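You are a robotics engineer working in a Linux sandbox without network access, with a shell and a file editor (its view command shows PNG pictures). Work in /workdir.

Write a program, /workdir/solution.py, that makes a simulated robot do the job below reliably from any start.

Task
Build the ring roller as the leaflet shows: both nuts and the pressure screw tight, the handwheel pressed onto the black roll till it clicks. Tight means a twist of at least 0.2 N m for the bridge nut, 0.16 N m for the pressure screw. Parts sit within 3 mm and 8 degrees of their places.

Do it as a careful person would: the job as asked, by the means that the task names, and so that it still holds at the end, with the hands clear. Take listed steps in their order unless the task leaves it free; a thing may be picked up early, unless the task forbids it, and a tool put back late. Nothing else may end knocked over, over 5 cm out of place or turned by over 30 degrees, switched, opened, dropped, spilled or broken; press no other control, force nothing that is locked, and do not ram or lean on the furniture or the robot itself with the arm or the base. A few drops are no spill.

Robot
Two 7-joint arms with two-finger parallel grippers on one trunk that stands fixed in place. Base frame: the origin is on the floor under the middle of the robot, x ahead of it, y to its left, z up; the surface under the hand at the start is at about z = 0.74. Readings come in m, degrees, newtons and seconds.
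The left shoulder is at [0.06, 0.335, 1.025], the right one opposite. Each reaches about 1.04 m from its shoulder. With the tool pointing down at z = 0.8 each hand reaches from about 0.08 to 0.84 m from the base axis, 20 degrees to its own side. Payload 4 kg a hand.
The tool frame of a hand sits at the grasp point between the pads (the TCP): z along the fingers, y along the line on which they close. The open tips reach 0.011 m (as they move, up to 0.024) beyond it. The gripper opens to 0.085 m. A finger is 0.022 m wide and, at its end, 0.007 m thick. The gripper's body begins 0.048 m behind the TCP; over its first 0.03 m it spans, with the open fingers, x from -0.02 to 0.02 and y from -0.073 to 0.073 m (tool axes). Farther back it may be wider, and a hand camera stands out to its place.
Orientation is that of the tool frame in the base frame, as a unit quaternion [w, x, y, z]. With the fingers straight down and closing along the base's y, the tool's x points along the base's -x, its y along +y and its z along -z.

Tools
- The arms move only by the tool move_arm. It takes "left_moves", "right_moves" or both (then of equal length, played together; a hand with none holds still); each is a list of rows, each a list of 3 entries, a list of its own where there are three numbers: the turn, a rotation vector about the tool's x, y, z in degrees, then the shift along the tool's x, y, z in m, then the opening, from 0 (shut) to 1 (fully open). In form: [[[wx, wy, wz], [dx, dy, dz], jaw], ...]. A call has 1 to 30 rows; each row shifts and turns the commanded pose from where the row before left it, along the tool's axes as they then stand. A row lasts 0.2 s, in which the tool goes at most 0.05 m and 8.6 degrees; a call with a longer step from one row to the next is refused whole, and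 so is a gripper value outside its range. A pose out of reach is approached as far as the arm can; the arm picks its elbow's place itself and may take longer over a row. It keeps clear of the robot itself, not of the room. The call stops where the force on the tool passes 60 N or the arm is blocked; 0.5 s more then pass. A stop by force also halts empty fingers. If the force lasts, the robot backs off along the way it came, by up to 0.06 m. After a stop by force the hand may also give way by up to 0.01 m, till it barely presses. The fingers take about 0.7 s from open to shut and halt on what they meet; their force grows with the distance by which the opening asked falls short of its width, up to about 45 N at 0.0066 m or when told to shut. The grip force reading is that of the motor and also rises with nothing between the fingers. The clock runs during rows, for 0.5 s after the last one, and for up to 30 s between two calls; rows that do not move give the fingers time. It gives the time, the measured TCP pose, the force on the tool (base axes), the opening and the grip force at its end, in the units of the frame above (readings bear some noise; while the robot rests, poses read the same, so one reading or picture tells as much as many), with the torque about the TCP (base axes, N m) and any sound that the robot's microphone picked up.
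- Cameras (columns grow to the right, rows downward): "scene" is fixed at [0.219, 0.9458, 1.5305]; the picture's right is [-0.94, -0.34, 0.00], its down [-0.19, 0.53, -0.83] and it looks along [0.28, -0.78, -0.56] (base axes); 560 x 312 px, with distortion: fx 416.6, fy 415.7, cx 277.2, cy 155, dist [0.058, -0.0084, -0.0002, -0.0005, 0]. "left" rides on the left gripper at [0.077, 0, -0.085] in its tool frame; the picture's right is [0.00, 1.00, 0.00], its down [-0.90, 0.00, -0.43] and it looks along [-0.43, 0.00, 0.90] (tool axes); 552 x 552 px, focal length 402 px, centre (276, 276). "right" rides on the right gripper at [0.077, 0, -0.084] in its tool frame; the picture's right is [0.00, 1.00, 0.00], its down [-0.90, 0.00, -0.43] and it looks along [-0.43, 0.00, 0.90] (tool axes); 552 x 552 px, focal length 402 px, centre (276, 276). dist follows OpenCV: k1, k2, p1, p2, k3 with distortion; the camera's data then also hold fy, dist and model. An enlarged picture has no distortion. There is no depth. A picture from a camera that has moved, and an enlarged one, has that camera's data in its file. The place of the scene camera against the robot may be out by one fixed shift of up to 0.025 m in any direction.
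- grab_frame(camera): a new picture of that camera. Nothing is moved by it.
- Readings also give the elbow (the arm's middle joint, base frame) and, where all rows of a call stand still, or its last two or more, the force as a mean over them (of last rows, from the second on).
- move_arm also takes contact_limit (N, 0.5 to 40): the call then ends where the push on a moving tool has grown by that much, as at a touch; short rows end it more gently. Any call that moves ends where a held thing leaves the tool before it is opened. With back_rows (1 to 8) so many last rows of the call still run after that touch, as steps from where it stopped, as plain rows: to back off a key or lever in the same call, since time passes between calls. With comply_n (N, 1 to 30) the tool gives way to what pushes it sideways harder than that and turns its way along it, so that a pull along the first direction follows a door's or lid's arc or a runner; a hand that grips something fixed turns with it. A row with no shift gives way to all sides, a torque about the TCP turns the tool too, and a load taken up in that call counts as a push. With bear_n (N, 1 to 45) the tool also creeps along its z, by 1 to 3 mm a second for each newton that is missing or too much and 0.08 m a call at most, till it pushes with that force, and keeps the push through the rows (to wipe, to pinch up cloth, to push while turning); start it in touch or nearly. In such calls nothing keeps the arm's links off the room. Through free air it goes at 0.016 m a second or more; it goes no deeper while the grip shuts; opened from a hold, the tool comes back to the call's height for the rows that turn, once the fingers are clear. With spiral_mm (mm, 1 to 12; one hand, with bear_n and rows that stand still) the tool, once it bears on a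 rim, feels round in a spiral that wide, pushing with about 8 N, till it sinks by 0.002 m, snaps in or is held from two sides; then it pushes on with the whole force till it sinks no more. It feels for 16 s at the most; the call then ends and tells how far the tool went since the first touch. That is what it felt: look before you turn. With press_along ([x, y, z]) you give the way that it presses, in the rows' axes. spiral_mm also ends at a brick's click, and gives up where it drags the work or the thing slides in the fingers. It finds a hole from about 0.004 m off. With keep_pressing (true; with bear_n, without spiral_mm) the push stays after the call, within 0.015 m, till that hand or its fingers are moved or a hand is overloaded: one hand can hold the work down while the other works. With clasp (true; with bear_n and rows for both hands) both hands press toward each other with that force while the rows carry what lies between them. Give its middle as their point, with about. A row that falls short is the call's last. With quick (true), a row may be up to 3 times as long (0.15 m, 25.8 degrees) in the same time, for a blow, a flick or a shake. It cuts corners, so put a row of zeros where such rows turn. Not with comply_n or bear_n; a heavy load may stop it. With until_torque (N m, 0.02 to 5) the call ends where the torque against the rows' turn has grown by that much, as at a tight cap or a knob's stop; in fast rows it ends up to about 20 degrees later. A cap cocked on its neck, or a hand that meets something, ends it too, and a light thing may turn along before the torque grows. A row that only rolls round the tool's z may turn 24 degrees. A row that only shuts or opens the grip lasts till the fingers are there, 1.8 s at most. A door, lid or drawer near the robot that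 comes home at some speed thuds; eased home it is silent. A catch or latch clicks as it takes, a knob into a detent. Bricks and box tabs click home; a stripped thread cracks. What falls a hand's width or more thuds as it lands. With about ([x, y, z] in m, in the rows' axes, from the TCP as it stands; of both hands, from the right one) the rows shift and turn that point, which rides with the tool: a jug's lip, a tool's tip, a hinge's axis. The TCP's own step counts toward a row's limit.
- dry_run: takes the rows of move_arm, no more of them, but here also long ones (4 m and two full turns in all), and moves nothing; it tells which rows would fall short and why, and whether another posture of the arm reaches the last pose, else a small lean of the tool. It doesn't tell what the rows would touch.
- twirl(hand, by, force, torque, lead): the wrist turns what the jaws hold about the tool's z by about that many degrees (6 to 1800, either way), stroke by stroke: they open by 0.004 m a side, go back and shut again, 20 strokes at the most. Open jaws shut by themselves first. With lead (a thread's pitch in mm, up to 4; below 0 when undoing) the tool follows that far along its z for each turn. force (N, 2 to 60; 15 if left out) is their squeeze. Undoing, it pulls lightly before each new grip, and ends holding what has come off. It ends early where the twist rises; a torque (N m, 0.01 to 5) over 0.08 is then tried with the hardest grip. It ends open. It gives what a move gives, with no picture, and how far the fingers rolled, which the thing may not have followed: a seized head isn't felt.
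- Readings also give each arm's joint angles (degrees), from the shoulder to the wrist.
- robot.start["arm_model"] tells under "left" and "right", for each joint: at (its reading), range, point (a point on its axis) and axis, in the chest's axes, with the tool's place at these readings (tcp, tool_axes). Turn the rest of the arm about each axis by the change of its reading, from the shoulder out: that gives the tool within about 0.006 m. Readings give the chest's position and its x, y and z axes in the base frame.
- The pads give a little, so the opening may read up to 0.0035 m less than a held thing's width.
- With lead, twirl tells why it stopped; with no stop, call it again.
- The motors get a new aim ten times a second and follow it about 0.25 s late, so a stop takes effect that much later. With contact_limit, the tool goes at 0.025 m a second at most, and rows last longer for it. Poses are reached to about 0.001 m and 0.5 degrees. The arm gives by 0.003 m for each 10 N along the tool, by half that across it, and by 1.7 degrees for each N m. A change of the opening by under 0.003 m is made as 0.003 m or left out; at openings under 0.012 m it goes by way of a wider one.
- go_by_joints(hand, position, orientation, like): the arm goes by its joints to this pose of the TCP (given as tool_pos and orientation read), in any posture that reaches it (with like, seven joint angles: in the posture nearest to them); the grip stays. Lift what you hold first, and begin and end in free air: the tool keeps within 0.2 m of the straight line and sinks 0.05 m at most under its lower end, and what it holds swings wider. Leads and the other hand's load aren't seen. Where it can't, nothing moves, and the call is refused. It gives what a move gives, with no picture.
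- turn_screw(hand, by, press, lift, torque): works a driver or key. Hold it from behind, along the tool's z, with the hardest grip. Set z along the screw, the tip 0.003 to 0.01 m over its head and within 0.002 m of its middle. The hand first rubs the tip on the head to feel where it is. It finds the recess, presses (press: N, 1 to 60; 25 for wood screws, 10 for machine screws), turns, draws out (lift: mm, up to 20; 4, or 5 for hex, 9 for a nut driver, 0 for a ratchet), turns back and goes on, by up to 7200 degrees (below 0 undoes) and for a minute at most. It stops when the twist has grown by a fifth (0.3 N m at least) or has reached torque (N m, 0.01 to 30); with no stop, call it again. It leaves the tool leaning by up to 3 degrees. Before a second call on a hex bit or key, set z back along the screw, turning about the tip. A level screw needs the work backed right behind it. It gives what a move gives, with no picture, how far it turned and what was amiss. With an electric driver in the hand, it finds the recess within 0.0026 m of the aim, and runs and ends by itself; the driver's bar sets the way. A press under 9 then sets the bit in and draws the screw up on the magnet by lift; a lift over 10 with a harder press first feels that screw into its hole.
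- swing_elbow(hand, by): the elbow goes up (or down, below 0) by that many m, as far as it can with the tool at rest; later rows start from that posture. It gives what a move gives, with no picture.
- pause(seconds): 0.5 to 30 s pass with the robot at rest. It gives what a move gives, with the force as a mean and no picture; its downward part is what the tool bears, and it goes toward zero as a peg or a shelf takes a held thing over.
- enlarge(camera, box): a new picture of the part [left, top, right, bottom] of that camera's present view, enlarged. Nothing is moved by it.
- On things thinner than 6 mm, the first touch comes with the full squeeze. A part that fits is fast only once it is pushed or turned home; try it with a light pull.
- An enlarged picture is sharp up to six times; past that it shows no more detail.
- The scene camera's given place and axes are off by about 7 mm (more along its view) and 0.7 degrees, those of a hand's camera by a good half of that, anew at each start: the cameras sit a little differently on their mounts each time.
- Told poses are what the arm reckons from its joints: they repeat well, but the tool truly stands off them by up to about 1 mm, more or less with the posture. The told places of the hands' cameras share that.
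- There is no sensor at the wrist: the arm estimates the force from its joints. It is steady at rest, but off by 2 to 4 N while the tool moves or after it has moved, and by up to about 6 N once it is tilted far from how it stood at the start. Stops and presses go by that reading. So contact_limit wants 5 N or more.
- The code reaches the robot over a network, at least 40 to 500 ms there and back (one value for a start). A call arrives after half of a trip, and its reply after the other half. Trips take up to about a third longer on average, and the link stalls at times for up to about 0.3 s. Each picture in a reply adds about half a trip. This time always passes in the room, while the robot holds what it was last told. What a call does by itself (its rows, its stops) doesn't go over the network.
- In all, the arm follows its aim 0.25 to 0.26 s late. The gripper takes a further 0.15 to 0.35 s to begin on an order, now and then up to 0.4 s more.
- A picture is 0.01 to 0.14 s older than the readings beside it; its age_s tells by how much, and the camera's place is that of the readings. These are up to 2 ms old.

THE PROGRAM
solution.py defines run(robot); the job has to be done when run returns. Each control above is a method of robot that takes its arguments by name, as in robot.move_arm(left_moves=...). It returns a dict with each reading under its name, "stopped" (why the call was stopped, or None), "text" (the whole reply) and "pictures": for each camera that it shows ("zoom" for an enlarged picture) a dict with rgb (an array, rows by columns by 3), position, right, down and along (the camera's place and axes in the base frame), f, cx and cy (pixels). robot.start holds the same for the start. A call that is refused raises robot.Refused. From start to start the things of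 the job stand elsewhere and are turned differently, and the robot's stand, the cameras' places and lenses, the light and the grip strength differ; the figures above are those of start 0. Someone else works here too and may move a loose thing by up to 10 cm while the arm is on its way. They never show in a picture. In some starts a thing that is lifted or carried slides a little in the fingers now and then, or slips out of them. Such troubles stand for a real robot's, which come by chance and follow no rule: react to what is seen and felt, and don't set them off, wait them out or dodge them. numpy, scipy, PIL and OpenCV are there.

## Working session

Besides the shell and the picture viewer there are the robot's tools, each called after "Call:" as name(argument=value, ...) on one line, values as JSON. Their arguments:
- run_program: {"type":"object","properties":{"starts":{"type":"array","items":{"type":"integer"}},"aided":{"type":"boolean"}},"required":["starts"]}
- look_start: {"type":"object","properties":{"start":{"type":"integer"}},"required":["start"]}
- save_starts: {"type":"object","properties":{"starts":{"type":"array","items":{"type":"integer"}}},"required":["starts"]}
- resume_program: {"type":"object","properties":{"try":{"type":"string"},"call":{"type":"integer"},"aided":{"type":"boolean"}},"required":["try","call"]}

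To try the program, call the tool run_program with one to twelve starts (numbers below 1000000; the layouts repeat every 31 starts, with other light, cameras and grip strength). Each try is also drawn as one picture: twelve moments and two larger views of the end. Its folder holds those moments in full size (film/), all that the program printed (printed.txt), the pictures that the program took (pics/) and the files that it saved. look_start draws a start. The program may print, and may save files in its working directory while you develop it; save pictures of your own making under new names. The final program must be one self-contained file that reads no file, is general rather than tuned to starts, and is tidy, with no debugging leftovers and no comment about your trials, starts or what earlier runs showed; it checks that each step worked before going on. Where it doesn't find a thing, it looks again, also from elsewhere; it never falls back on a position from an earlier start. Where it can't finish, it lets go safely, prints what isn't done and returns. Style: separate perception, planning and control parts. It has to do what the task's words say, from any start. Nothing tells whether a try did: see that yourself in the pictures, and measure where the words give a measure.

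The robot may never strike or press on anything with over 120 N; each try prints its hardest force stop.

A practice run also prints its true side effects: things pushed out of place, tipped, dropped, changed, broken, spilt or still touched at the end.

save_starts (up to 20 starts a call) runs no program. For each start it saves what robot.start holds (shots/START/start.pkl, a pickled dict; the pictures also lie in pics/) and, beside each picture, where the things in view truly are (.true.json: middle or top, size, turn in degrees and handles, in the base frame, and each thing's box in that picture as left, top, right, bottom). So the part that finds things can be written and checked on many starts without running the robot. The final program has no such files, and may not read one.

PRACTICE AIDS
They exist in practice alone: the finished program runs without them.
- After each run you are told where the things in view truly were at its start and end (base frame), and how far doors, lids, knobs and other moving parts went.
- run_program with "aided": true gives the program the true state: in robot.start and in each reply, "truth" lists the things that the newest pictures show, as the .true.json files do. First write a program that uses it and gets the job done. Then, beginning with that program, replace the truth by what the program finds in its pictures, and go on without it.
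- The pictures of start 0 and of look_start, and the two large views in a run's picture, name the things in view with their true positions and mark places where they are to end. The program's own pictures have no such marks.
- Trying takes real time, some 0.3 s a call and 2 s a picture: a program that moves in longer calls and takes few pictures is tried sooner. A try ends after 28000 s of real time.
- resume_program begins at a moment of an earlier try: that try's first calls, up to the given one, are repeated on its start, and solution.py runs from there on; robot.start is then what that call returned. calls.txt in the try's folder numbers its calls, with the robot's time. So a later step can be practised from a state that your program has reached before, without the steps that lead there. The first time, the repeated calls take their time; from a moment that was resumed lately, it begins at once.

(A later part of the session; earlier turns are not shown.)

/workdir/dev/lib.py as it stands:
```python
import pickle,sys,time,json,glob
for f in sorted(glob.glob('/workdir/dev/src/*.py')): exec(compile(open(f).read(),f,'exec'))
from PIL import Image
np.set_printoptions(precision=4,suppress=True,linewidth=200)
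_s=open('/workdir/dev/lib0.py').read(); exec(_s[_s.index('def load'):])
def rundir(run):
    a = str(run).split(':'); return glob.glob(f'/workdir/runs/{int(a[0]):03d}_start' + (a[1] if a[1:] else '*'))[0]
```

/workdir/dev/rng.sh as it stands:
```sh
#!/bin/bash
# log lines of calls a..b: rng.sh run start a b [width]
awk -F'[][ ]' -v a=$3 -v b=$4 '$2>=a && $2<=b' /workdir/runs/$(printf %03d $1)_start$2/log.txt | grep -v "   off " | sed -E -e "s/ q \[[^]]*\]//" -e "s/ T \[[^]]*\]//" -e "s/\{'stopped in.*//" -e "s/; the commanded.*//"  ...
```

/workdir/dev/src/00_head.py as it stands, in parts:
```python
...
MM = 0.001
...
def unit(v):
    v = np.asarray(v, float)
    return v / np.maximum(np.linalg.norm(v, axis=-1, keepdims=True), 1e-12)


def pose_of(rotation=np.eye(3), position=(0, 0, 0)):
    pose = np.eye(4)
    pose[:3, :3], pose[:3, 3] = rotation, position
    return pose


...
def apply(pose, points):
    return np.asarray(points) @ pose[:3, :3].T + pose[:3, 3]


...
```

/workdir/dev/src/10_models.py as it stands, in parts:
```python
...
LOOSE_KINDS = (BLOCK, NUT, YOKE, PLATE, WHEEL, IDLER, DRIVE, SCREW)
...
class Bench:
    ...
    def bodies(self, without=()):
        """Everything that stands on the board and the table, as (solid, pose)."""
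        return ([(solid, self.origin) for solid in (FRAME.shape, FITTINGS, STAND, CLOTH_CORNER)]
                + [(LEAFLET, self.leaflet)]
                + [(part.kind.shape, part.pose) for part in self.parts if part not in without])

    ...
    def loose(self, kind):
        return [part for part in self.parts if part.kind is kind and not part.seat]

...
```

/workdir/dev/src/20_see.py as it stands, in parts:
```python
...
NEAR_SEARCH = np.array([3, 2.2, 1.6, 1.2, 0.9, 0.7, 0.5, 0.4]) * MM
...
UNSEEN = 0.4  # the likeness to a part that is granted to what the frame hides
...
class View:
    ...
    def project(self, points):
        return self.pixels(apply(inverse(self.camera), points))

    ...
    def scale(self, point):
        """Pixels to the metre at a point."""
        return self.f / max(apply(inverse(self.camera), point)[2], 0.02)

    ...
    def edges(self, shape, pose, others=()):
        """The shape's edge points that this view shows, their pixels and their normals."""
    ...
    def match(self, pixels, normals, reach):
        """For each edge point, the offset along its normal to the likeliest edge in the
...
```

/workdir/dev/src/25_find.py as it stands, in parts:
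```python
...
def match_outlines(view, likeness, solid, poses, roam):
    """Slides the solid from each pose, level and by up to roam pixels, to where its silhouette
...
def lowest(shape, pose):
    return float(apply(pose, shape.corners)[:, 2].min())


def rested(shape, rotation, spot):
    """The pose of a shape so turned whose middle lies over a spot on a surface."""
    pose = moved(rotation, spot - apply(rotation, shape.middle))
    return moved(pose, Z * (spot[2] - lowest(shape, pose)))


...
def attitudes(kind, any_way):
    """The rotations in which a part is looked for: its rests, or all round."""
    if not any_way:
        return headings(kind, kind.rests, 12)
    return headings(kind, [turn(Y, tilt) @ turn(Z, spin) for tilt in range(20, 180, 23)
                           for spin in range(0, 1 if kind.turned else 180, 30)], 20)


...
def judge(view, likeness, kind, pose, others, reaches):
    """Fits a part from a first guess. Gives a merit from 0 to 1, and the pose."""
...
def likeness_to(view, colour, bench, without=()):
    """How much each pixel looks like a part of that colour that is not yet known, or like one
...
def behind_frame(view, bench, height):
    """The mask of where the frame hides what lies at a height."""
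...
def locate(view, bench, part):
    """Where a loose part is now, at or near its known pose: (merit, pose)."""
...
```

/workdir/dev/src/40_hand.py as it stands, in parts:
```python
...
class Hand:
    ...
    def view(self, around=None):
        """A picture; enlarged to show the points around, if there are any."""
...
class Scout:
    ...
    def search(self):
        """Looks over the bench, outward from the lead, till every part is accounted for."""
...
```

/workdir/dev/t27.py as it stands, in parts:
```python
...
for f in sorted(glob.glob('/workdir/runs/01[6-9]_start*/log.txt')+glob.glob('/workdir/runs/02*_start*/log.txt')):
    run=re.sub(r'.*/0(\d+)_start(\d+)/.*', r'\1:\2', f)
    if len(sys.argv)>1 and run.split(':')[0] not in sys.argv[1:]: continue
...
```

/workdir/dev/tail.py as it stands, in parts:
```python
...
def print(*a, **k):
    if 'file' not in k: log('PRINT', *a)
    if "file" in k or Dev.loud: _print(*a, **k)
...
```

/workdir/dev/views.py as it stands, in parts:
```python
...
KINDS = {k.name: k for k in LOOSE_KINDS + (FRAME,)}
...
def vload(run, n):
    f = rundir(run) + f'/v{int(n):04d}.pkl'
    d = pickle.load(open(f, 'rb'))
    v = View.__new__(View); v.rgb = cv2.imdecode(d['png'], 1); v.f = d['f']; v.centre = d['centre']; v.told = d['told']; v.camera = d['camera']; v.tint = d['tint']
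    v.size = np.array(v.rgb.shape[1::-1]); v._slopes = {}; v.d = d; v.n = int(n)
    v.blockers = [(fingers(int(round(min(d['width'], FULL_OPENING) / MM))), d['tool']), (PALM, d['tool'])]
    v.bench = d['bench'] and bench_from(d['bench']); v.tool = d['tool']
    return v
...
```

View /workdir/dev/m2.png

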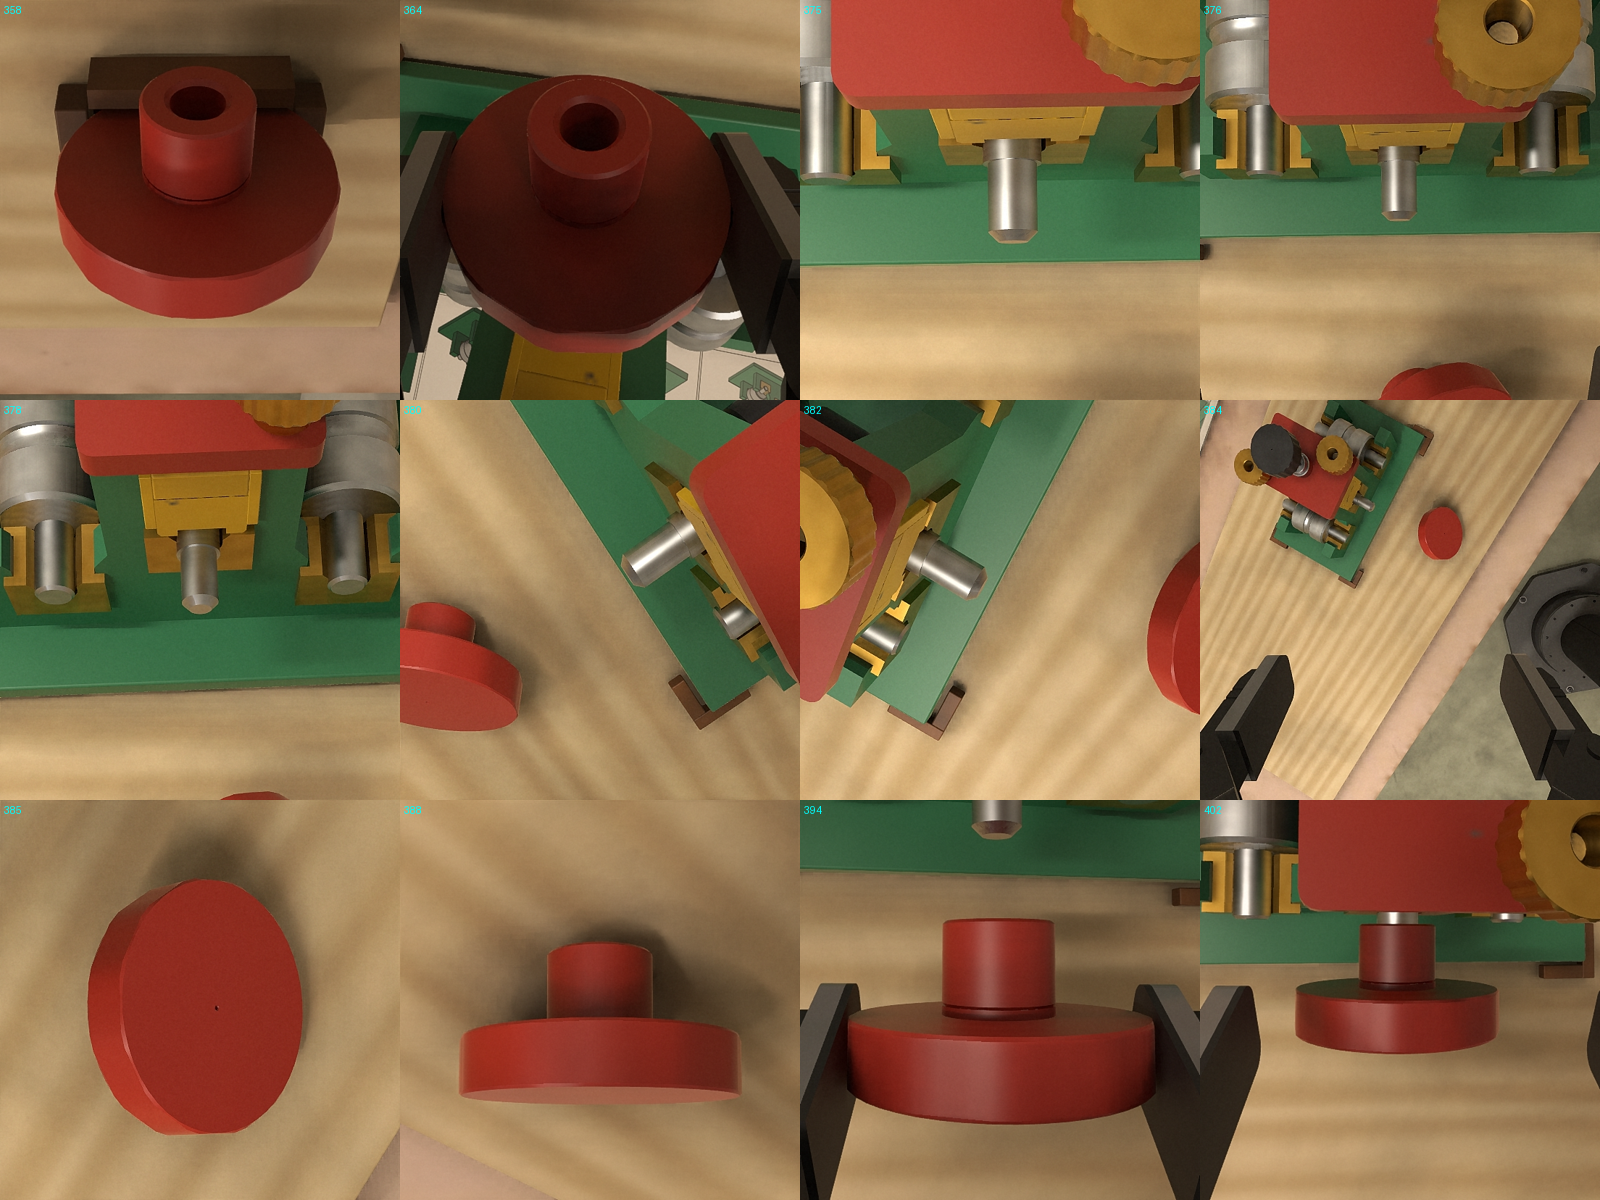

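```bash
cd /workdir && cat > dev/mont.py <<'E'
"montage of a try's pictures: mont.py run:start first last [size]"
import sys,glob,os
from PIL import Image, ImageDraw
r,s=sys.argv[1].split(':'); d=f'/workdir/runs/{int(r):03d}_start{s}/pics'
if ',' in sys.argv[2]:
    want=[int(x) for x in sys.argv[2].split(',') if x]; W=int(sys.argv[3]) if len(sys.argv)>3 else 300
else:
    want=range(int(sys.argv[2]),int(sys.argv[3])+1); W=int(sys.argv[4]) if len(sys.argv)>4 else 300
fs=[f for f in sorted(glob.glob(d+'/*.png')) if int(os.path.basename(f)[:3]) in want]
c=min(len(fs),1500//W); im=Image.new('RGB',(W*c,W*((len(fs)+c-1)//c)))
for i,f in enumerate(fs):
    p=Image.open(f).convert('RGB').resize((W,W)); ImageDraw.Draw(p).text((4,4),os.path.basename(f)[:-4],fill='cyan'); im.paste(p,(i%c*W,i//c*W))
im.save('/workdir/dev/m2.png'); print(len(fs))
E
python3 dev/mont.py 21:110 20 85 185; cat runs/021_start110/pics/358_zoom.json; cat dev/off.py; cat dev/t24.py; cat dev/tail.py; cat dev/main_x.py
```

```text
31
{"position": [0.723, -0.3807, 0.9085], "right": [0.0198, -0.9998, 0.0005], "down": [-0.7034, -0.0136, 0.7107], "along": [-0.7106, -0.0144, -0.7035], "f": 1105.2, "cx": 233.4, "cy": 285.6, "age_s": 0.041}# offline: restore a checkpoint without robot
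exec(open('/workdir/dev/lib.py').read())
_t = open('/workdir/dev/tail.py').read(); exec(_t[:_t.index('def wrap(')])
class NoRobot:
    start = {}; Refused = KeyError
def ck(run, name):
    Dev.job = restore(NoRobot(), rundir(run) + f'/ck_{name}.pkl'); return Dev.job
# regression of recognise on stored survey close-ups: t24.py part nparts [colour]
__name__='x'; exec(open('/workdir/dev/views.py').read())
np.set_printoptions(precision=1)
D=pickle.load(open('/workdir/dev/recs.pkl','rb')); seen=set(); k0,kn=map(int,sys.argv[1:3]); cols=sys.argv[3:] or COLOURS
D=[d for d in D if int(d['run'][:2])>=16 and d['kind'] in KINDS and KINDS[d['kind']].colour in cols and (d['run'],d['n']) not in seen and not seen.add((d['run'],d['n']))]
for d in D[k0::kn]:
    v=vload(d['run'],d['n']); b=v.bench; col=KINDS[d['kind']].colour
    if v.d['load'] or v.f<450: continue
    level=b.origin[2,3]+.012; mid=v.at_height(v.size/2,level)
    b.parts=[p for p in b.parts if p.seat or np.linalg.norm(apply(p.pose,p.kind.shape.middle)-apply(b.origin,d['p']/1000))>.035 or p.kind.colour!=col]
    P=strange_patches(v,b,[col])
    if not P: print(d['run'],d['n'],d['kind'],d['merit'],'nopatch'); continue
    _,point,radius=min(P,key=lambda p:np.linalg.norm(p[1]-mid)); t=time.time()
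    m,k,pose=recognise(v,b,[k for k in LOOSE_KINDS if k.colour==col],footings(v,b,point),radius)
    if k is None: print(d['run'],d['n'],d['kind'],d['merit'],'none'); continue
    T=v.d['truth']; T=[t for t in (T['things'] if isinstance(T,dict) else T) if 'centre' in t]; c=apply(pose,k.shape.middle); tr=min(T,key=lambda t:np.linalg.norm(c-t['centre']))
    e=(c-tr['centre'])*1000; ok=tr['name'].split()[-1]==k.name.split()[-1] and tr['name'][0]==k.name[0] or k is YOKE and 'yoke' in tr['name']
    print(d['run'],d['n'],d['kind'],d['merit'],'->',k.name,f'{m:.2f}','OK' if ok and np.linalg.norm(e)<6 else 'BAD',tr['name'],e,f'tilt {angle_between(pose[:3,2],Z):.0f}/{tr.get("tilt")} {time.time()-t:.1f}s',flush=True)


# ---------------------------------------------------------------- dev harness (not in the final file)
import pickle, time, traceback, os
np.set_printoptions(precision=2, suppress=True, linewidth=200)
KINDS = {k.name: k for k in LOOSE_KINDS + (FRAME,)}
SEATS = {s.name: s for s in LEAFLET_STEPS}
class Dev:
    calls = 0; t = 0; t0 = time.time(); n = 0; job = None; truth = None; logf = None; loud = False; cap = 1800
def log(*a):
    if Dev.logf is None: Dev.logf = open('log.txt', 'a')
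    print(f'[{Dev.calls} {Dev.t:.0f}s]', *a, file=Dev.logf, flush=True)
class Spy:
    def __init__(s, robot): s.r = robot; s.start = robot.start; s.Refused = robot.Refused
    def __getattr__(s, name):
        def f(**k):
            Dev.calls += 1
            if Dev.t > Dev.cap: raise RuntimeError('time cap')
            r = getattr(s.r, name)(**k)
            Dev.t = r.get('t', Dev.t)
            if r.get('truth'): Dev.truth = r['truth']
            if 'left_tool_pos' in r:
                h = k.get('hand') or ('left' if 'left_moves' in k else 'right')
                rows = k.get(h + '_moves', [])
                extra = {a: b for a, b in r.items() if not a.startswith(('left_', 'right_', 'chest')) and 'joints allow' not in a and a not in ('t', 'text', 'pictures', 'stopped', 'truth')}
                log('   ', name, h[0], len(rows), {a: b for a, b in k.items() if 'moves' not in a and a != 'hand'} or '', 'p', r[h + '_tool_pos'], 'F', r[h + '_contact_force'], 'T', r[h + '_wrist_torque'], 'w', r[h + '_width'], 'q', np.round(r[h + '_joint angles']).astype(int), r['stopped'] or '', extra or '')
            return r
        return f
def bench_state(b):
    return dict(origin=b.origin, leaflet=b.leaflet, parts=[(p.kind.name, p.pose, p.seat and p.seat.name) for p in b.parts], caught=[p.caught for p in b.parts])
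def bench_from(d):
    b = Bench(d['origin']); b.leaflet = d['leaflet']; b.parts = [Part(KINDS[k], p, s and SEATS[s]) for k, p, s in d['parts'] if k in KINDS]; return b
def checkpoint(job, name):
    hs = [dict(aim=h.aim, samples=h.samples, camera=h.camera, mount=h.mount, tint=h.tint, calibrated=h.calibrated, opening=h.opening, grip=h.grip, grip_width=h.grip_width,
               load=job.bench.parts.index(h.load) if h.load in job.bench.parts else None) for h in job.hands]
    pickle.dump(dict(start=Dev.start, bench=bench_state(job.bench), hands=hs, calls=Dev.calls, readings={k: v for k, v in job.hands[0].readings.items() if k != 'pictures'}), open(f'ck_{name.replace(" ", "_")}.pkl', 'wb'))
    log('CHECKPOINT', name, 'calls', Dev.calls, f'real {time.time() - Dev.t0:.0f}')
def restore(robot, path):
    d = pickle.load(open(path, 'rb')); Dev.start = d['start']; Dev.calls = d['calls']
    rd = dict(d['start']); hands = [Hand(robot, s, rd) for s in ('left', 'right')]
    rd.update(d['readings']); rd.update({k: v for k, v in robot.start.items() if k != 'pictures'})
    b = bench_from(d['bench'])
    for h, s in zip(hands, d['hands']):
        h.aim = h.pose; h.__dict__.update(s); h.load = None if s['load'] is None else b.parts[s['load']]
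    job = Fitter.__new__(Fitter); job.mover = Mover(hands, b); job.scout = Scout(job.mover); job.bench = b; job.hands = hands; job.unfound = 0
    return job
def local(p):
    L = inverse(Dev.job.bench.origin) @ p
    return f'{L[:3, 3] * 1000} z{L[:3, 2]} x{L[:3, 0]}'
def wrap(name, show, cls=None):
    old = getattr(cls, name) if cls else globals()[name]
    def f(*a, **k):
        t = time.time(); r = old(*a, **k)
        m = show(r, *a, **k)
        if m: log(name, m, f'({time.time() - t:.1f}s)')
        return r
    setattr(cls, name, f) if cls else globals().__setitem__(name, f)
def keep_view(v, hand, *a):
    Dev.n = Dev.calls; v.n = Dev.n
    ok, jpg = cv2.imencode('.png', v.rgb)
    pickle.dump(dict(png=jpg, f=v.f, centre=v.centre, told=v.told, camera=v.camera, tint=v.tint, tool=hand.pose, width=hand.width, side=hand.side,
                     bench=Dev.job and bench_state(Dev.job.bench), truth=Dev.truth, load=hand.load and (hand.load.kind.name, hand.grip)), open(f'v{Dev.n:04d}.pkl', 'wb'))
wrap('view', keep_view, Hand)
def vs_truth(kind, pose):
    if not Dev.truth or kind is None: return ''
    T = [t for t in (Dev.truth['things'] if isinstance(Dev.truth, dict) else Dev.truth) if 'centre' in t]
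    if not T: return ''
    c = apply(pose, kind.shape.middle); t = min(T, key=lambda t: np.linalg.norm(c - t['centre']))
    return f"| truth {t['name']} d{(c - t['centre']) * 1000} tilt {angle_between(pose[:3, 2], Z):.0f}/{t.get('tilt')}"
wrap('recognise', lambda r, v, *a: f'v{v.n} {r[0]:.2f} ' + (f'{r[1].name} {local(r[2])} {vs_truth(r[1], r[2])}' if r[1] else ''))
wrap('locate', lambda r, v, b, p: f'v{v.n} {r[0]:.2f} {p.kind.name} moved {(r[1] - p.pose)[:3, 3] * 1000} {angle_apart(r[1], p.pose):.1f}d {vs_truth(p.kind, r[1])}')
wrap('locate_in_hand', lambda r, v, p, T: f'v{v.n} {r[0]:.2f} tool-d {T[:3, :3].T @ (apply(r[1], p.kind.shape.middle) - apply(p.pose, p.kind.shape.middle)) * 1000} {np.degrees(T[:3, :3].T @ vector_of(r[1] @ inverse(p.pose)))}')
wrap('locate_host', lambda r, v, b, s: f'v{v.n} {edge_score(s.host.shape, r, [v], [(p.kind.shape, p.pose) for p in b.parts if p.kind is not s.host]):.2f} {s.host.name} d {(inverse(b.host(s)) @ r)[:3, 3] * 1000} {np.degrees(vector_of(inverse(b.host(s)) @ r))}')
wrap('locate_seated', lambda r, v, b, p, *a: f'v{v.n} {p.kind.name} {r[0]:.2f} short {r[1] * 1000:.1f}')
wrap('sight_frame', lambda r, v, b: f'v{v.n} {r[1]:.2f} {(r[0] - b.origin)[:3, 3] * 1000}')
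wrap('calibrate', lambda r, vs, p, l: f'{len(vs)} mount {np.degrees(vector_of(r[0]))} {r[0][:3, 3] * 1000} frame {r[1][:3, 3] * 1000} yaw {np.degrees(np.arctan2(r[1][1, 0], r[1][0, 0])):.2f}')
wrap('find_leaflet', lambda r, v, b: f'v{v.n} {r[1]:.2f} {local(r[0])}')
wrap('look_for', lambda r, s, k: not os.path.exists('ck_survey.pkl') and checkpoint(s, 'survey'), Fitter)
_take = Fitter.take
def take(s, hand, part, leg):
    log('LEG', part.kind.name, hand.side, f'cost {leg.cost:.1f} w {leg.width * 1000:.0f} from', local(part.pose), 'to', leg.goal.seat.name if leg.goal.seat else local(leg.goal.pose), f'tilts {angle_between(leg.tool[:3, 2], -Z):.0f} {angle_between(leg.end[:3, 2], -Z):.0f}')
    return _take(s, hand, part, leg)
Fitter.take = take
wrap('fill', lambda r, s, seat: (checkpoint(s, seat.name), f'{seat.name} {r}')[1], Fitter)
wrap('insert', lambda r, s, h, seat, t: f'short {(t @ inverse(h.grip) - h.pose)[:3, 3] @ s.way(seat) * 1000:.1f}', Fitter)
_go = Hand.go
def go(s, *a, **k):
    goal = s.within_reach(a[-1]); r = _go(s, *a, **k)
    if Dev.job: log('        off', Dev.job.bench.origin[:3, :3].T @ (s.pose - goal)[:3, 3] * 1000, f'{angle_apart(s.pose, goal):.2f}d')
    return r
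Hand.go = go
_init = Scout.__init__
def init(s, *a):
    _init(s, *a); Dev.job = s
Scout.__init__ = init
_print = print
def print(*a, **k):
    if 'file' not in k: log('PRINT', *a)
    if "file" in k or Dev.loud: _print(*a, **k)
_run = run
def run(robot):
    Dev.start = robot.start
    Dev.number = int(os.getcwd().split('start')[-1]) if os.getcwd().split('start')[-1].isdigit() else -1
    try:
        globals().get('before', lambda: 0)()
        _run(Spy(robot))
    except Exception:
        log('CRASH', traceback.format_exc()[-900:])
    log('END', f'real {time.time() - Dev.t0:.0f}')

Dev.cap = 2300
wrap('best_push', lambda r, p, *a: f'PRINT {local(p.pose)} -> {r and (r[0], local(r[1]), r[2])}')
```

View /workdir/dev/m2.png

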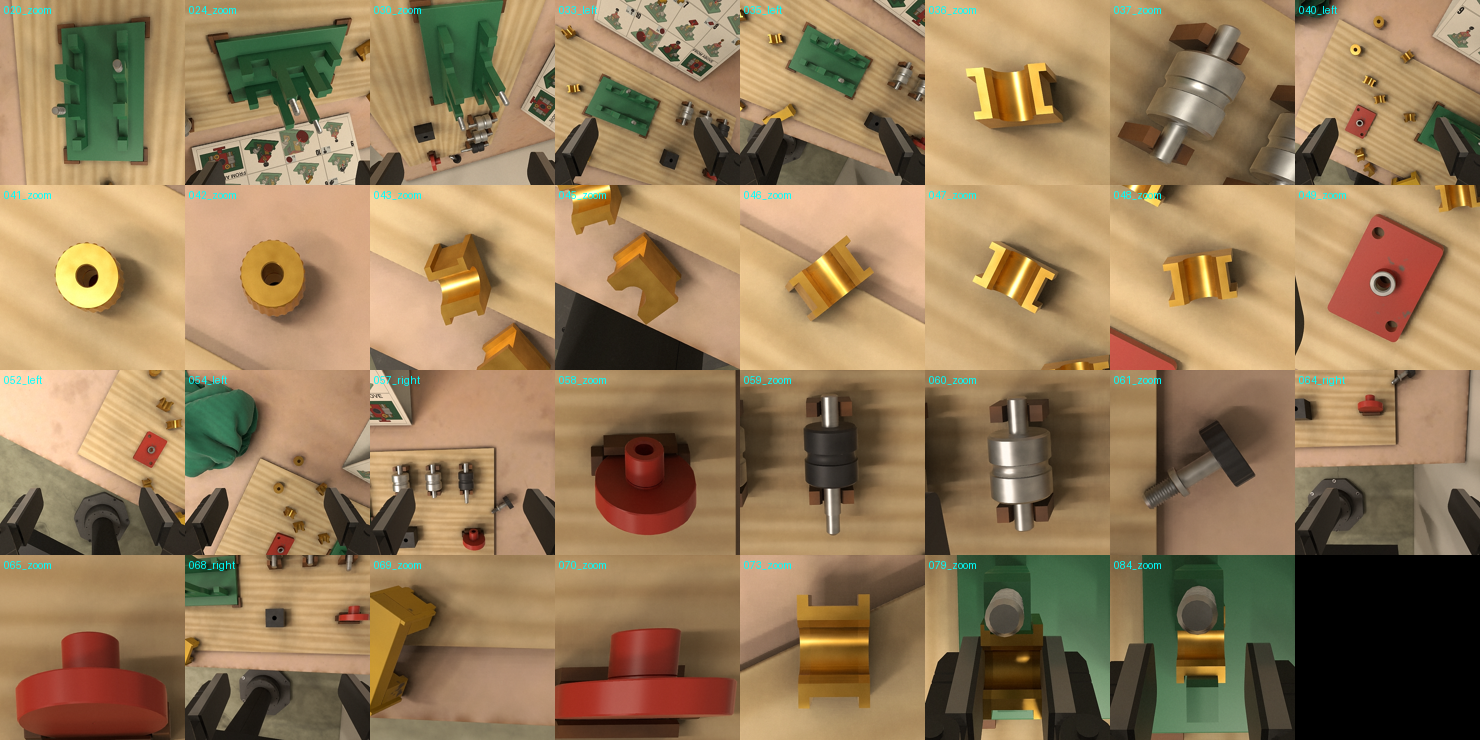

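```bash
cd /workdir && python3 dev/mont.py 21:101 225 345 185; cp dev/m2.png dev/m3.png; grep -h "insert short" runs/0{18,19,20}_*/log.txt | wc -l; for d in runs/0{18,19,20}_*; do awk '/LEG/{k=$4" "$5} /insert short/{print k,$5}' $d/log.txt; done | sed -E 's/ (left|right) / /' | python3 -c "
import sys,collections,numpy as np
D=collections.defaultdict(list)
for l in sys.stdin:
    *k,v=l.split(); D[' '.join(k)].append(float(v))
for k,v in D.items(): print(k,len(v),np.percentile(v,[0,5,50,95,100]))"
```

```text
26
526
bearing block 214 [-2.1 -0.1  0.8  1.6  3.1]
idler roll 71 [-0.6 -0.1  0.7  1.4  1.8]
drive roll 36 [-0.7  -0.45  0.55  1.4   2.  ]
yoke 35 [-1.3  -0.19  0.5   1.06  1.3 ]
bridge plate 35 [0.3  0.47 1.   1.62 2.  ]
bridge nut 68 [5.2  6.97 7.9  8.4  9.1 ]
pressure screw 34 [ 6.9    7.495  8.8    9.805 10.4  ]
handwheel 33 [-0.3  -0.24  0.8  12.64 13.1 ]
```

View /workdir/dev/m3.png

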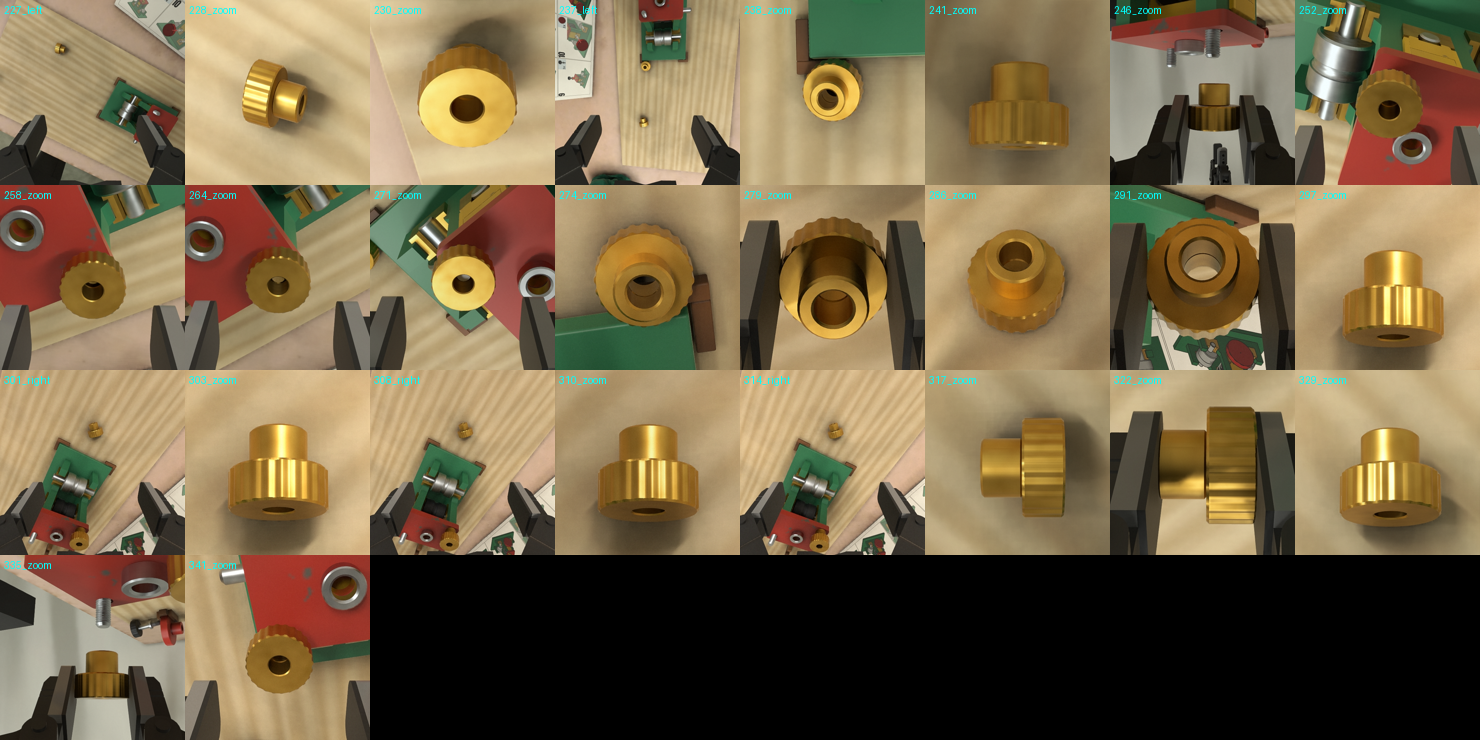

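```bash
cd /workdir && for f in runs/0{18,19,20}_*/log.txt; do python3 - $f <<'E'
import sys,re
L=open(sys.argv[1]).read().splitlines()
for i,l in enumerate(L):
    if 'did not shut' in l:
        j=max(k for k in range(i) if ' LEG ' in L[k])
        print('==',sys.argv[1][5:16],re.sub(' +',' ',L[j])[:190])
        k=next(k for k in range(j,i) if 'locate v' in L[k])
        for m in L[k:k+4]:
            m=re.sub(r' q \[[^]]*\]| T \[[^]]*\]| p \[[^]]*\]|; the commanded.*','',m); print('   ',re.sub(' +',' ',m)[:170])
E
done; sed -n 250,285p runs/021_start101/calls.txt | tr '\n' ';'
```

```text
== 018_start59 [133 280s] LEG bearing block right cost 8.4 w 19 from [ -99.53 -135.19 0. ] z[-0. -0. 1.] x[-0.91 -0.42 -0. ] to back middle block tilts 10 10
    [135 287s] locate v135 0.83 bearing block moved [-0.1 -0.71 0. ] 0.0d | truth bearing block d[ 0.27 -0.26 0.15] tilt 0/0 (0.1s)
    [136 291s] move_arm r 9 {'contact_limit': 9} F [1.3, 1.2, 0.3] w 0.0353 
    [136 291s] off [ 0.82 0.32 -0.5 ] 0.13d
    [137 293s] move_arm r 1 F [1.7, 1.1, 0.4] w 0.0 
== 019_start38 [83 164s] LEG bearing block left cost 4.3 w 19 from [-242.68 57.93 0. ] z[-0. 0. 1.] x[-0.71 0.7 -0. ] to front left block tilts 20 20
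    [86 175s] locate v86 0.89 bearing block moved [-0.2 -0.4 -0. ] 0.1d | truth bearing block d[-0.35 -0.96 0.2 ] tilt 0/0 (0.1s)
    [87 179s] move_arm l 8 {'contact_limit': 9} F [0.2, -0.6, 1.2] w 0.0263 
    [87 179s] off [-0.38 0.42 -0.65] 0.20d
    [88 180s] move_arm l 1 F [0.2, -0.6, 1.3] w 0.0 
== 019_start56 [140 305s] LEG bearing block right cost 10.5 w 19 from [ 30.35 -109.57 0. ] z[0. 0. 1.] x[ 0.23 -0.97 0. ] to front middle block tilts 0 0
    [142 310s] locate v142 0.90 bearing block moved [ 0.74 -0.11 -0. ] 0.0d | truth bearing block d[-0.59 -0.22 0.16] tilt 0/0 (0.1s)
    [143 314s] move_arm r 8 {'contact_limit': 9} F [0.1, 0.3, 0.9] w 0.0355 stopped in row 8 (right hand): the force on the tool changed by as much as was asked
    [143 314s] off [ 0.63 -0.04 9.9 ] 0.73d
    [144 315s] move_arm r 2 F [-0.9, 0.7, -0.6] w 0.0355 
== 020_start49 [187 430s] LEG bearing block right cost 3.4 w 19 from [150. -10.62 0. ] z[0. 0. 1.] x[-1. 0. -0.] to front middle block tilts 10 10
    [190 440s] locate v190 0.85 bearing block moved [-0.53 -0.13 0. ] 0.5d | truth bearing block d[-1.75 -0.22 -0.05] tilt 0/0 (0.1s)
    [191 444s] move_arm r 9 {'contact_limit': 9} F [0.1, -1.4, 0.4] w 0.0351 
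    [191 444s] off [ 0.17 0.38 -0.67] 0.28d
    [192 445s] move_arm r 1 F [0.1, -1.4, 0.4] w 0.0 
== 020_start50 [73 160s] LEG bearing block right cost 3.0 w 19 from [-21.81 91.97 0. ] z[-0. 0. 1.] x[-0.01 1. -0. ] to front left block tilts 10 10
    [76 172s] locate v76 0.84 bearing block moved [-0.68 0.15 -0. ] 0.3d | truth bearing block d[-0.31 -0.63 -0.05] tilt 0/0 (0.1s)
    [77 176s] move_arm r 8 {'contact_limit': 9} F [1.2, 0.2, 2.1] w 0.0351 
    [77 176s] off [-0.03 -0.84 0.6 ] 0.34d
    [78 178s] move_arm r 1 F [1.4, -0.3, 1.7] w 0.0 
== 020_start60 [186 425s] LEG yoke right cost 0.0 w 24 from [-119.31 -143.15 0. ] z[0. 0. 1.] x[-0.98 -0.19 0. ] to yoke tilts 0 0
    [188 429s] locate v188 0.82 yoke moved [0.31 0.17 0. ] 0.0d | truth pressure yoke d[ 0.73 -0.48 0.04] tilt 0/0 (0.1s)
    [189 433s] move_arm r 8 {'contact_limit': 9} F [-1.4, 1.2, -1.9] w 0.0406 
    [189 433s] off [-0.28 -0.02 1. ] 0.05d
    [190 434s] move_arm r 1 F [-1.1, 1.2, -2.0] w 0.0 
== 020_start74 [144 328s] LEG bearing block left cost 17.4 w 19 from [ 7.08 -138.37 15. ] z[-0.71 0.71 0. ] x[-0. 0. -1.] to back middle block tilts 40 50
    [147 336s] locate v147 0.89 bearing block moved [-0.5 -0.04 0. ] 0.2d | truth bearing block d[ 0.34 0.78 -0. ] tilt 90/90 (0.1s)
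    [148 338s] move_arm l 8 {'contact_limit': 9} F [1.7, -0.7, -0.2] w 0.026 stopped in row 2 (left hand): the force on the tool changed by as much as was asked
    [148 338s] off [-30.81 32.18 59.92] 2.77d
    [149 339s] move_arm l 1 F [-1.6, 1.5, 5.2] w 0.026 
== 020_start82 [70 134s] LEG bearing block right cost 1.9 w 19 from [-369.15 -157.11 0. ] z[-0. 0. 1.] x[-0.82 -0.57 0. ] to back left block tilts 0 0
    [72 140s] locate v72 0.88 bearing block moved [-0.61 -0.19 0. ] 0.1d | truth bearing block d[ 0.42 -1.22 0.16] tilt 0/0 (0.1s)
    [73 144s] move_arm r 7 {'contact_limit': 9} F [-0.5, -0.2, -0.5] w 0.0352 
    [73 144s] off [ 0. -0.03 -0.51] 0.18d
    [74 146s] move_arm r 1 F [-0.3, -0.1, 0.0] w 0.0 
== 020_start87 [71 159s] LEG bearing block right cost 1.9 w 19 from [-241.03 -105. 0. ] z[ 0. -0. 1.] x[-0.85 -0.52 0. ] to back left block tilts 0 0
    [73 166s] locate v73 0.89 bearing block moved [-0.44 0.03 -0. ] 0.1d | truth bearing block d[-0.4 -0.78 0.12] tilt 0/0 (0.1s)
    [74 170s] move_arm r 8 {'contact_limit': 9} F [-0.1, 0.4, 1.4] w 0.0351 
    [74 170s] off [-0.14 -0.12 -0.66] 0.18d
    [75 172s] move_arm r 1 F [-0.1, 0.5, 1.6] w 0.0 
250 695.4 s enlarge;251 697.0 s move_arm;252 699.0 s move_arm;253 701.3 s move_arm;254 706.3 s move_arm;255 708.5 s swing_elbow;256 708.5 s enlarge;257 709.7 s move_arm;258 710.5 s move_arm;259 712.7 s move_arm;260 712.7 s grab_frame;261 716.5 s move_arm;262 716.6 s enlarge;263 717.9 s move_arm;264 718.6 s move_arm;265 720.8 s move_arm;266 720.9 s grab_frame;267 724.8 s move_arm;268 724.8 s enlarge;269 726.0 s move_arm;270 726.8 s move_arm;271 729.3 s move_arm;272 729.4 s grab_frame;273 736.6 s move_arm;274 740.5 s move_arm;275 740.6 s enlarge;276 744.8 s move_arm;277 746.1 s move_arm;278 747.1 s move_arm;279 750.9 s move_arm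;280 750.9 s enlarge;281 752.3 s move_arm;282 754.3 s move_arm;283 756.0 s move_arm;284 760.8 s move_arm;285 762.4 s swing_elbow;
```

```bash
cd /workdir && dev/rng.sh 20 74 144 150 170; echo; python3 - <<'E'
import glob,re
# early stops of guarded moves anywhere
for f in sorted(glob.glob('/workdir/runs/0[12][0-9]_*/log.txt')):
    L=open(f).read().splitlines()
    for i,l in enumerate(L[:-1]):
        m=re.search(r"contact_limit': (\d+).*stopped in row (\d+)",l)
        if m and int(m[1])<10 and int(m[2])<=3:
            print(f[14:26],re.sub(' +',' ',re.sub(r' q \[[^]]*\]| T \[[^]]*\]| p \[[^]]*\]|: the force.*','',l))[:120],re.sub(' +',' ',L[i+1])[-34:])
E
cat dev/views.py; cat dev/lib.py
```

```text
[144 328s] recognise v144 0.78 bearing block [ 7.08 -138.37 15. ] z[-0.71 0.71 0. ] x[-0. 0. -1.] | truth bearing block d[ 0.81 0.84 -0. ] tilt 90/90 (0.6s)
[144 328s] locate v144 0.78 bearing block moved [-14.21 -14.77 0. ] 180.0d | truth bearing block d[ 0.81 0.84 -0. ] tilt 90/90 (0.7s)
[144 328s] PRINT back middle block: the bearing block lies differently
[144 328s] LEG bearing block left cost 17.4 w 19 from [ 7.08 -138.37 15. ] z[-0.71 0.71 0. ] x[-0. 0. -1.] to back middle block tilts 40 50
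[145 332s] move_arm r 2 p [0.4148, -0.3932, 1.0494] F [-0.2, -1.1, -0.5] w 0.0552 
[146 336s] move_arm l 19 p [0.5156, 0.0443, 0.8387] F [-2.6, 2.6, 13.9] w 0.0499 
[147 336s] locate v147 0.89 bearing block moved [-0.5 -0.04 0. ] 0.2d | truth bearing block d[ 0.34 0.78 -0. ] tilt 90/90 (0.1s)
[148 338s] move_arm l 8 {'contact_limit': 9} p [0.516, 0.0442, 0.8367] F [1.7, -0.7, -0.2] w 0.026 stopped in row 2 (left hand): the force on the tool changed by as much 
[149 339s] move_arm l 1 p [0.5158, 0.045, 0.8335] F [-1.6, 1.5, 5.2] w 0.026 
[150 342s] move_arm l 8 p [0.4871, 0.0213, 0.922] F [0.8, -1.6, -1.1] w 0.0853 

012_start0/l [168 340s] move_arm l 3 {'contact_limit': 5} F [-0.7, -2.2, -1.6] w 0.0299 stopped in row 3 (left hand) 8 340s] off [0.31 0.01 3.4 ] 0.25d
019_start73/ [243 632s] move_arm l 7 {'contact_limit': 5} F [-0.2, 0.5, -2.8] w 0.0788 stopped in row 2 (left hand) 32s] off [-0.23 -0.18 28.11] 0.36d
020_start74/ [148 338s] move_arm l 8 {'contact_limit': 9} F [1.7, -0.7, -0.2] w 0.026 stopped in row 2 (left hand) 8s] off [-30.81 32.18 59.92] 2.77d
# usage: views.py run n1 n2 ... : overlay of what the program believed
exec(open('/workdir/dev/lib.py').read())
KINDS = {k.name: k for k in LOOSE_KINDS + (FRAME,)}
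SEATS = {s.name: s for s in LEAFLET_STEPS}
def bench_from(d):
    b = Bench(d['origin']); b.leaflet = d['leaflet']; b.parts = [Part(KINDS[k], p, s and SEATS.get(s)) for k, p, s in d['parts'] if k in KINDS]; return b
def vload(run, n):
    f = rundir(run) + f'/v{int(n):04d}.pkl'
    d = pickle.load(open(f, 'rb'))
    v = View.__new__(View); v.rgb = cv2.imdecode(d['png'], 1); v.f = d['f']; v.centre = d['centre']; v.told = d['told']; v.camera = d['camera']; v.tint = d['tint']
    v.size = np.array(v.rgb.shape[1::-1]); v._slopes = {}; v.d = d; v.n = int(n)
    v.blockers = [(fingers(int(round(min(d['width'], FULL_OPENING) / MM))), d['tool']), (PALM, d['tool'])]
    v.bench = d['bench'] and bench_from(d['bench']); v.tool = d['tool']
    return v
def draw(v, bodies, colour=(0,255,255), im=None):
    im = v.rgb.copy() if im is None else im
    for k, (sh, po) in enumerate(bodies):
        if not isinstance(sh, Shape): continue
        if np.linalg.norm(po[:3,3]-v.eye) > .7: continue
        _, px, n = v.edges(sh, po, bodies[:k] + bodies[k+1:])
        for p in px: cv2.circle(im, tuple(np.round(p*8).astype(int)), 7, colour, -1, cv2.LINE_AA, 3)
    return im
if __name__ == '__main__':
    a = sys.argv[1:]; plain = a[0] == 'p'; a = a[plain:]
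    ims = []
    for n in a:
        if ':' in n: run = n; continue
        v = vload(run, n)
        im = v.rgb.copy() if plain else draw(v, v.bench.bodies())
        im = np.ascontiguousarray(im[::-1, ::-1]); cv2.putText(im, n, (3, 14), 0, .5, (255, 255, 0), 2); ims.append(im)
    sheet(ims, min(len(ims), 3 if len(ims) < 10 else 4), rot=False)
import pickle,sys,time,json,glob
for f in sorted(glob.glob('/workdir/dev/src/*.py')): exec(compile(open(f).read(),f,'exec'))
from PIL import Image
np.set_printoptions(precision=4,suppress=True,linewidth=200)
_s=open('/workdir/dev/lib0.py').read(); exec(_s[_s.index('def load'):])
def rundir(run):
    a = str(run).split(':'); return glob.glob(f'/workdir/runs/{int(a[0]):03d}_start' + (a[1] if a[1:] else '*'))[0]
```

```bash
cd /workdir && sed -n 123,131p dev/src/10_models.py; ls runs | sed 's/_start.*//' | uniq -c | tr '\n' ' '; df -h . | tail -1; cat > dev/t31.py <<'E'
# candidates of recognise on stored close-ups, for judging ranking rules: t31.py part nparts
__name__='x'; exec(open('/workdir/dev/views.py').read())
import re,os,random
k0,kn=map(int,sys.argv[1:3]); cases=[]
for f in sorted(glob.glob('/workdir/runs/0[12][0-9]_*/log.txt')):
    r,s=re.search(r'(\d+)_start(\d+)',f).groups()
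    if int(r)<16: continue
    seen=set()
    for l in open(f):
        m=re.search(r'(locate|recognise) v(\d+) ([\d.]+) ([a-z ]+?) (moved|\[).*truth ([a-z ]+) d\[([^]]*)\] tilt (\d+)/(\d+)',l)
        if m and m[2] not in seen and float(m[3])>.5 and np.linalg.norm(np.array(m[7].split(),float))<4 and m[4].split()[-1] in m[6]:
            seen.add(m[2]); cases.append((f'{r}:{s}',int(m[2]),m[1],m[4],l))
random.seed(1); random.shuffle(cases); quota={'bearing block':130,'idler roll':30,'drive roll':30,'yoke':50,'bridge plate':50,'bridge nut':140,'pressure screw':80,'handwheel':120}; C=[]
for c in cases:
    if quota[c[3]]>0: quota[c[3]]-=1; C.append(c)
def found(view,shape,pose,others):
    _,px,nm=view.edges(shape,pose,others); sc=view.scale(apply(pose,shape.middle)); w=max(.5*MM*sc,1.5)
    o,c=view.match(px,nm,w); return (px/sc/MM).astype(np.float32),(c*np.exp(-(o/w)**2)).astype(np.float32)
def cands(v,b,kinds,spot,radius,without):
    shown,others=likeness_to(v,kinds[0].colour,b,without),b.bodies(without); out=[]
    like=np.maximum(shown,UNSEEN*behind_frame(v,b,spot[2]+.014)); G=[]; roam=(.6*radius+.008)*v.scale(spot)
    for kind in kinds:
        G+=[(c,kind,p) for c,p in match_outlines(v,like,kind.shape,[rested(kind.shape,r,spot) for r in attitudes(kind,False)],roam)[:16]]
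    G.sort(key=lambda g:-g[0])
    for c,kind,p in G[:20]:
        if c>max(.25,G[0][0]-.2):
            m0,p0=judge(v,like,kind,p,others,NEAR_SEARCH[:4]); m1,p1=judge(v,like,kind,p0,others,NEAR_SEARCH[2:])
            out.append(dict(kind=kind.name,c=c,m0=m0,m1=m1,p=p1,f0=found(v,kind.shape,p0,others),f1=found(v,kind.shape,p1,others)))
    return out
R=[]
for run,n,how,name,l in C[k0::kn]:
    v=vload(run,n); b=v.bench; kind=KINDS[name]
    if how=='recognise':
        a=[np.array(x.split(),float) for x in re.findall(r'\[([-\d. e]+)\]',l)[:3]]; z=unit(a[1]); x=unit(a[2]-z*(a[2]@z))
        true=b.origin@pose_of(np.c_[x,np.cross(z,x),z],a[0]*MM); mid=apply(true,kind.shape.middle)
        without=[p for p in b.parts if not p.seat and p.kind.colour==kind.colour and np.linalg.norm(p.middle-mid)<.03]
    else:
        if not b.loose(kind): continue
        part=min(b.loose(kind),key=lambda p:np.linalg.norm(v.project(p.middle)-v.size/2)); without=[part]; true=locate(v,b,part)[1]; mid=apply(true,kind.shape.middle)
    R.append(dict(run=run,n=n,kind=name,true=true,eye=v.eye,c=cands(v,b,[k for k in LOOSE_KINDS if k.colour==kind.colour],np.r_[mid[:2],lowest(kind.shape,true)],kind.shape.radius,without)))
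pickle.dump(R,open(f'/workdir/dev/cand{k0}.pkl','wb')); print(len(R))
E
export OMP_NUM_THREADS=1 OPENBLAS_NUM_THREADS=1; time (python3 dev/t31.py 0 2 & python3 dev/t31.py 1 2; wait)
```

```text
             grips=((ACROSS_Y, 34, [((0, 0), (45, 57))]),
                    (across_z(51), 12, [((-6, 6), (15, 16))])),
             black=True)
WHEEL = Kind("handwheel", turned_shape([[(29, 0), (29, 12)], [(11, 12), (11, 30)]], [(5.4, 30)], 2),
             "red", 1, (ON_END, UPRIGHT), turned=True,
             grips=((ACROSS_Y, 58, [((0, 0), (0, 12))]),))
COLOURS = ("yellow", "red", "grey")
LOOSE_KINDS = (BLOCK, NUT, YOKE, PLATE, WHEEL, IDLER, DRIVE, SCREW)

      1 003       1 004       1 005       1 006       1 007       1 008       1 009       1 010       1 011       1 012       1 013       4 014       3 015       4 016      12 017      12 018      12 019      12 020      12 021 /dev/vda        252G  8.4G   73G  11% /Traceback (most recent call last):
  File "/workdir/dev/t31.py", line 15, in <module>
    if quota[c[3]]>0: quota[c[3]]-=1; C.append(c)
       ~~~~~^^^^^^
KeyError: 'screw stand'
Traceback (most recent call last):
  File "/workdir/dev/t31.py", line 15, in <module>
    if quota[c[3]]>0: quota[c[3]]-=1; C.append(c)
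       ~~~~~^^^^^^
KeyError: 'screw stand'

real	0m0.664s
user	0m1.015s
sys	0m0.143s
```

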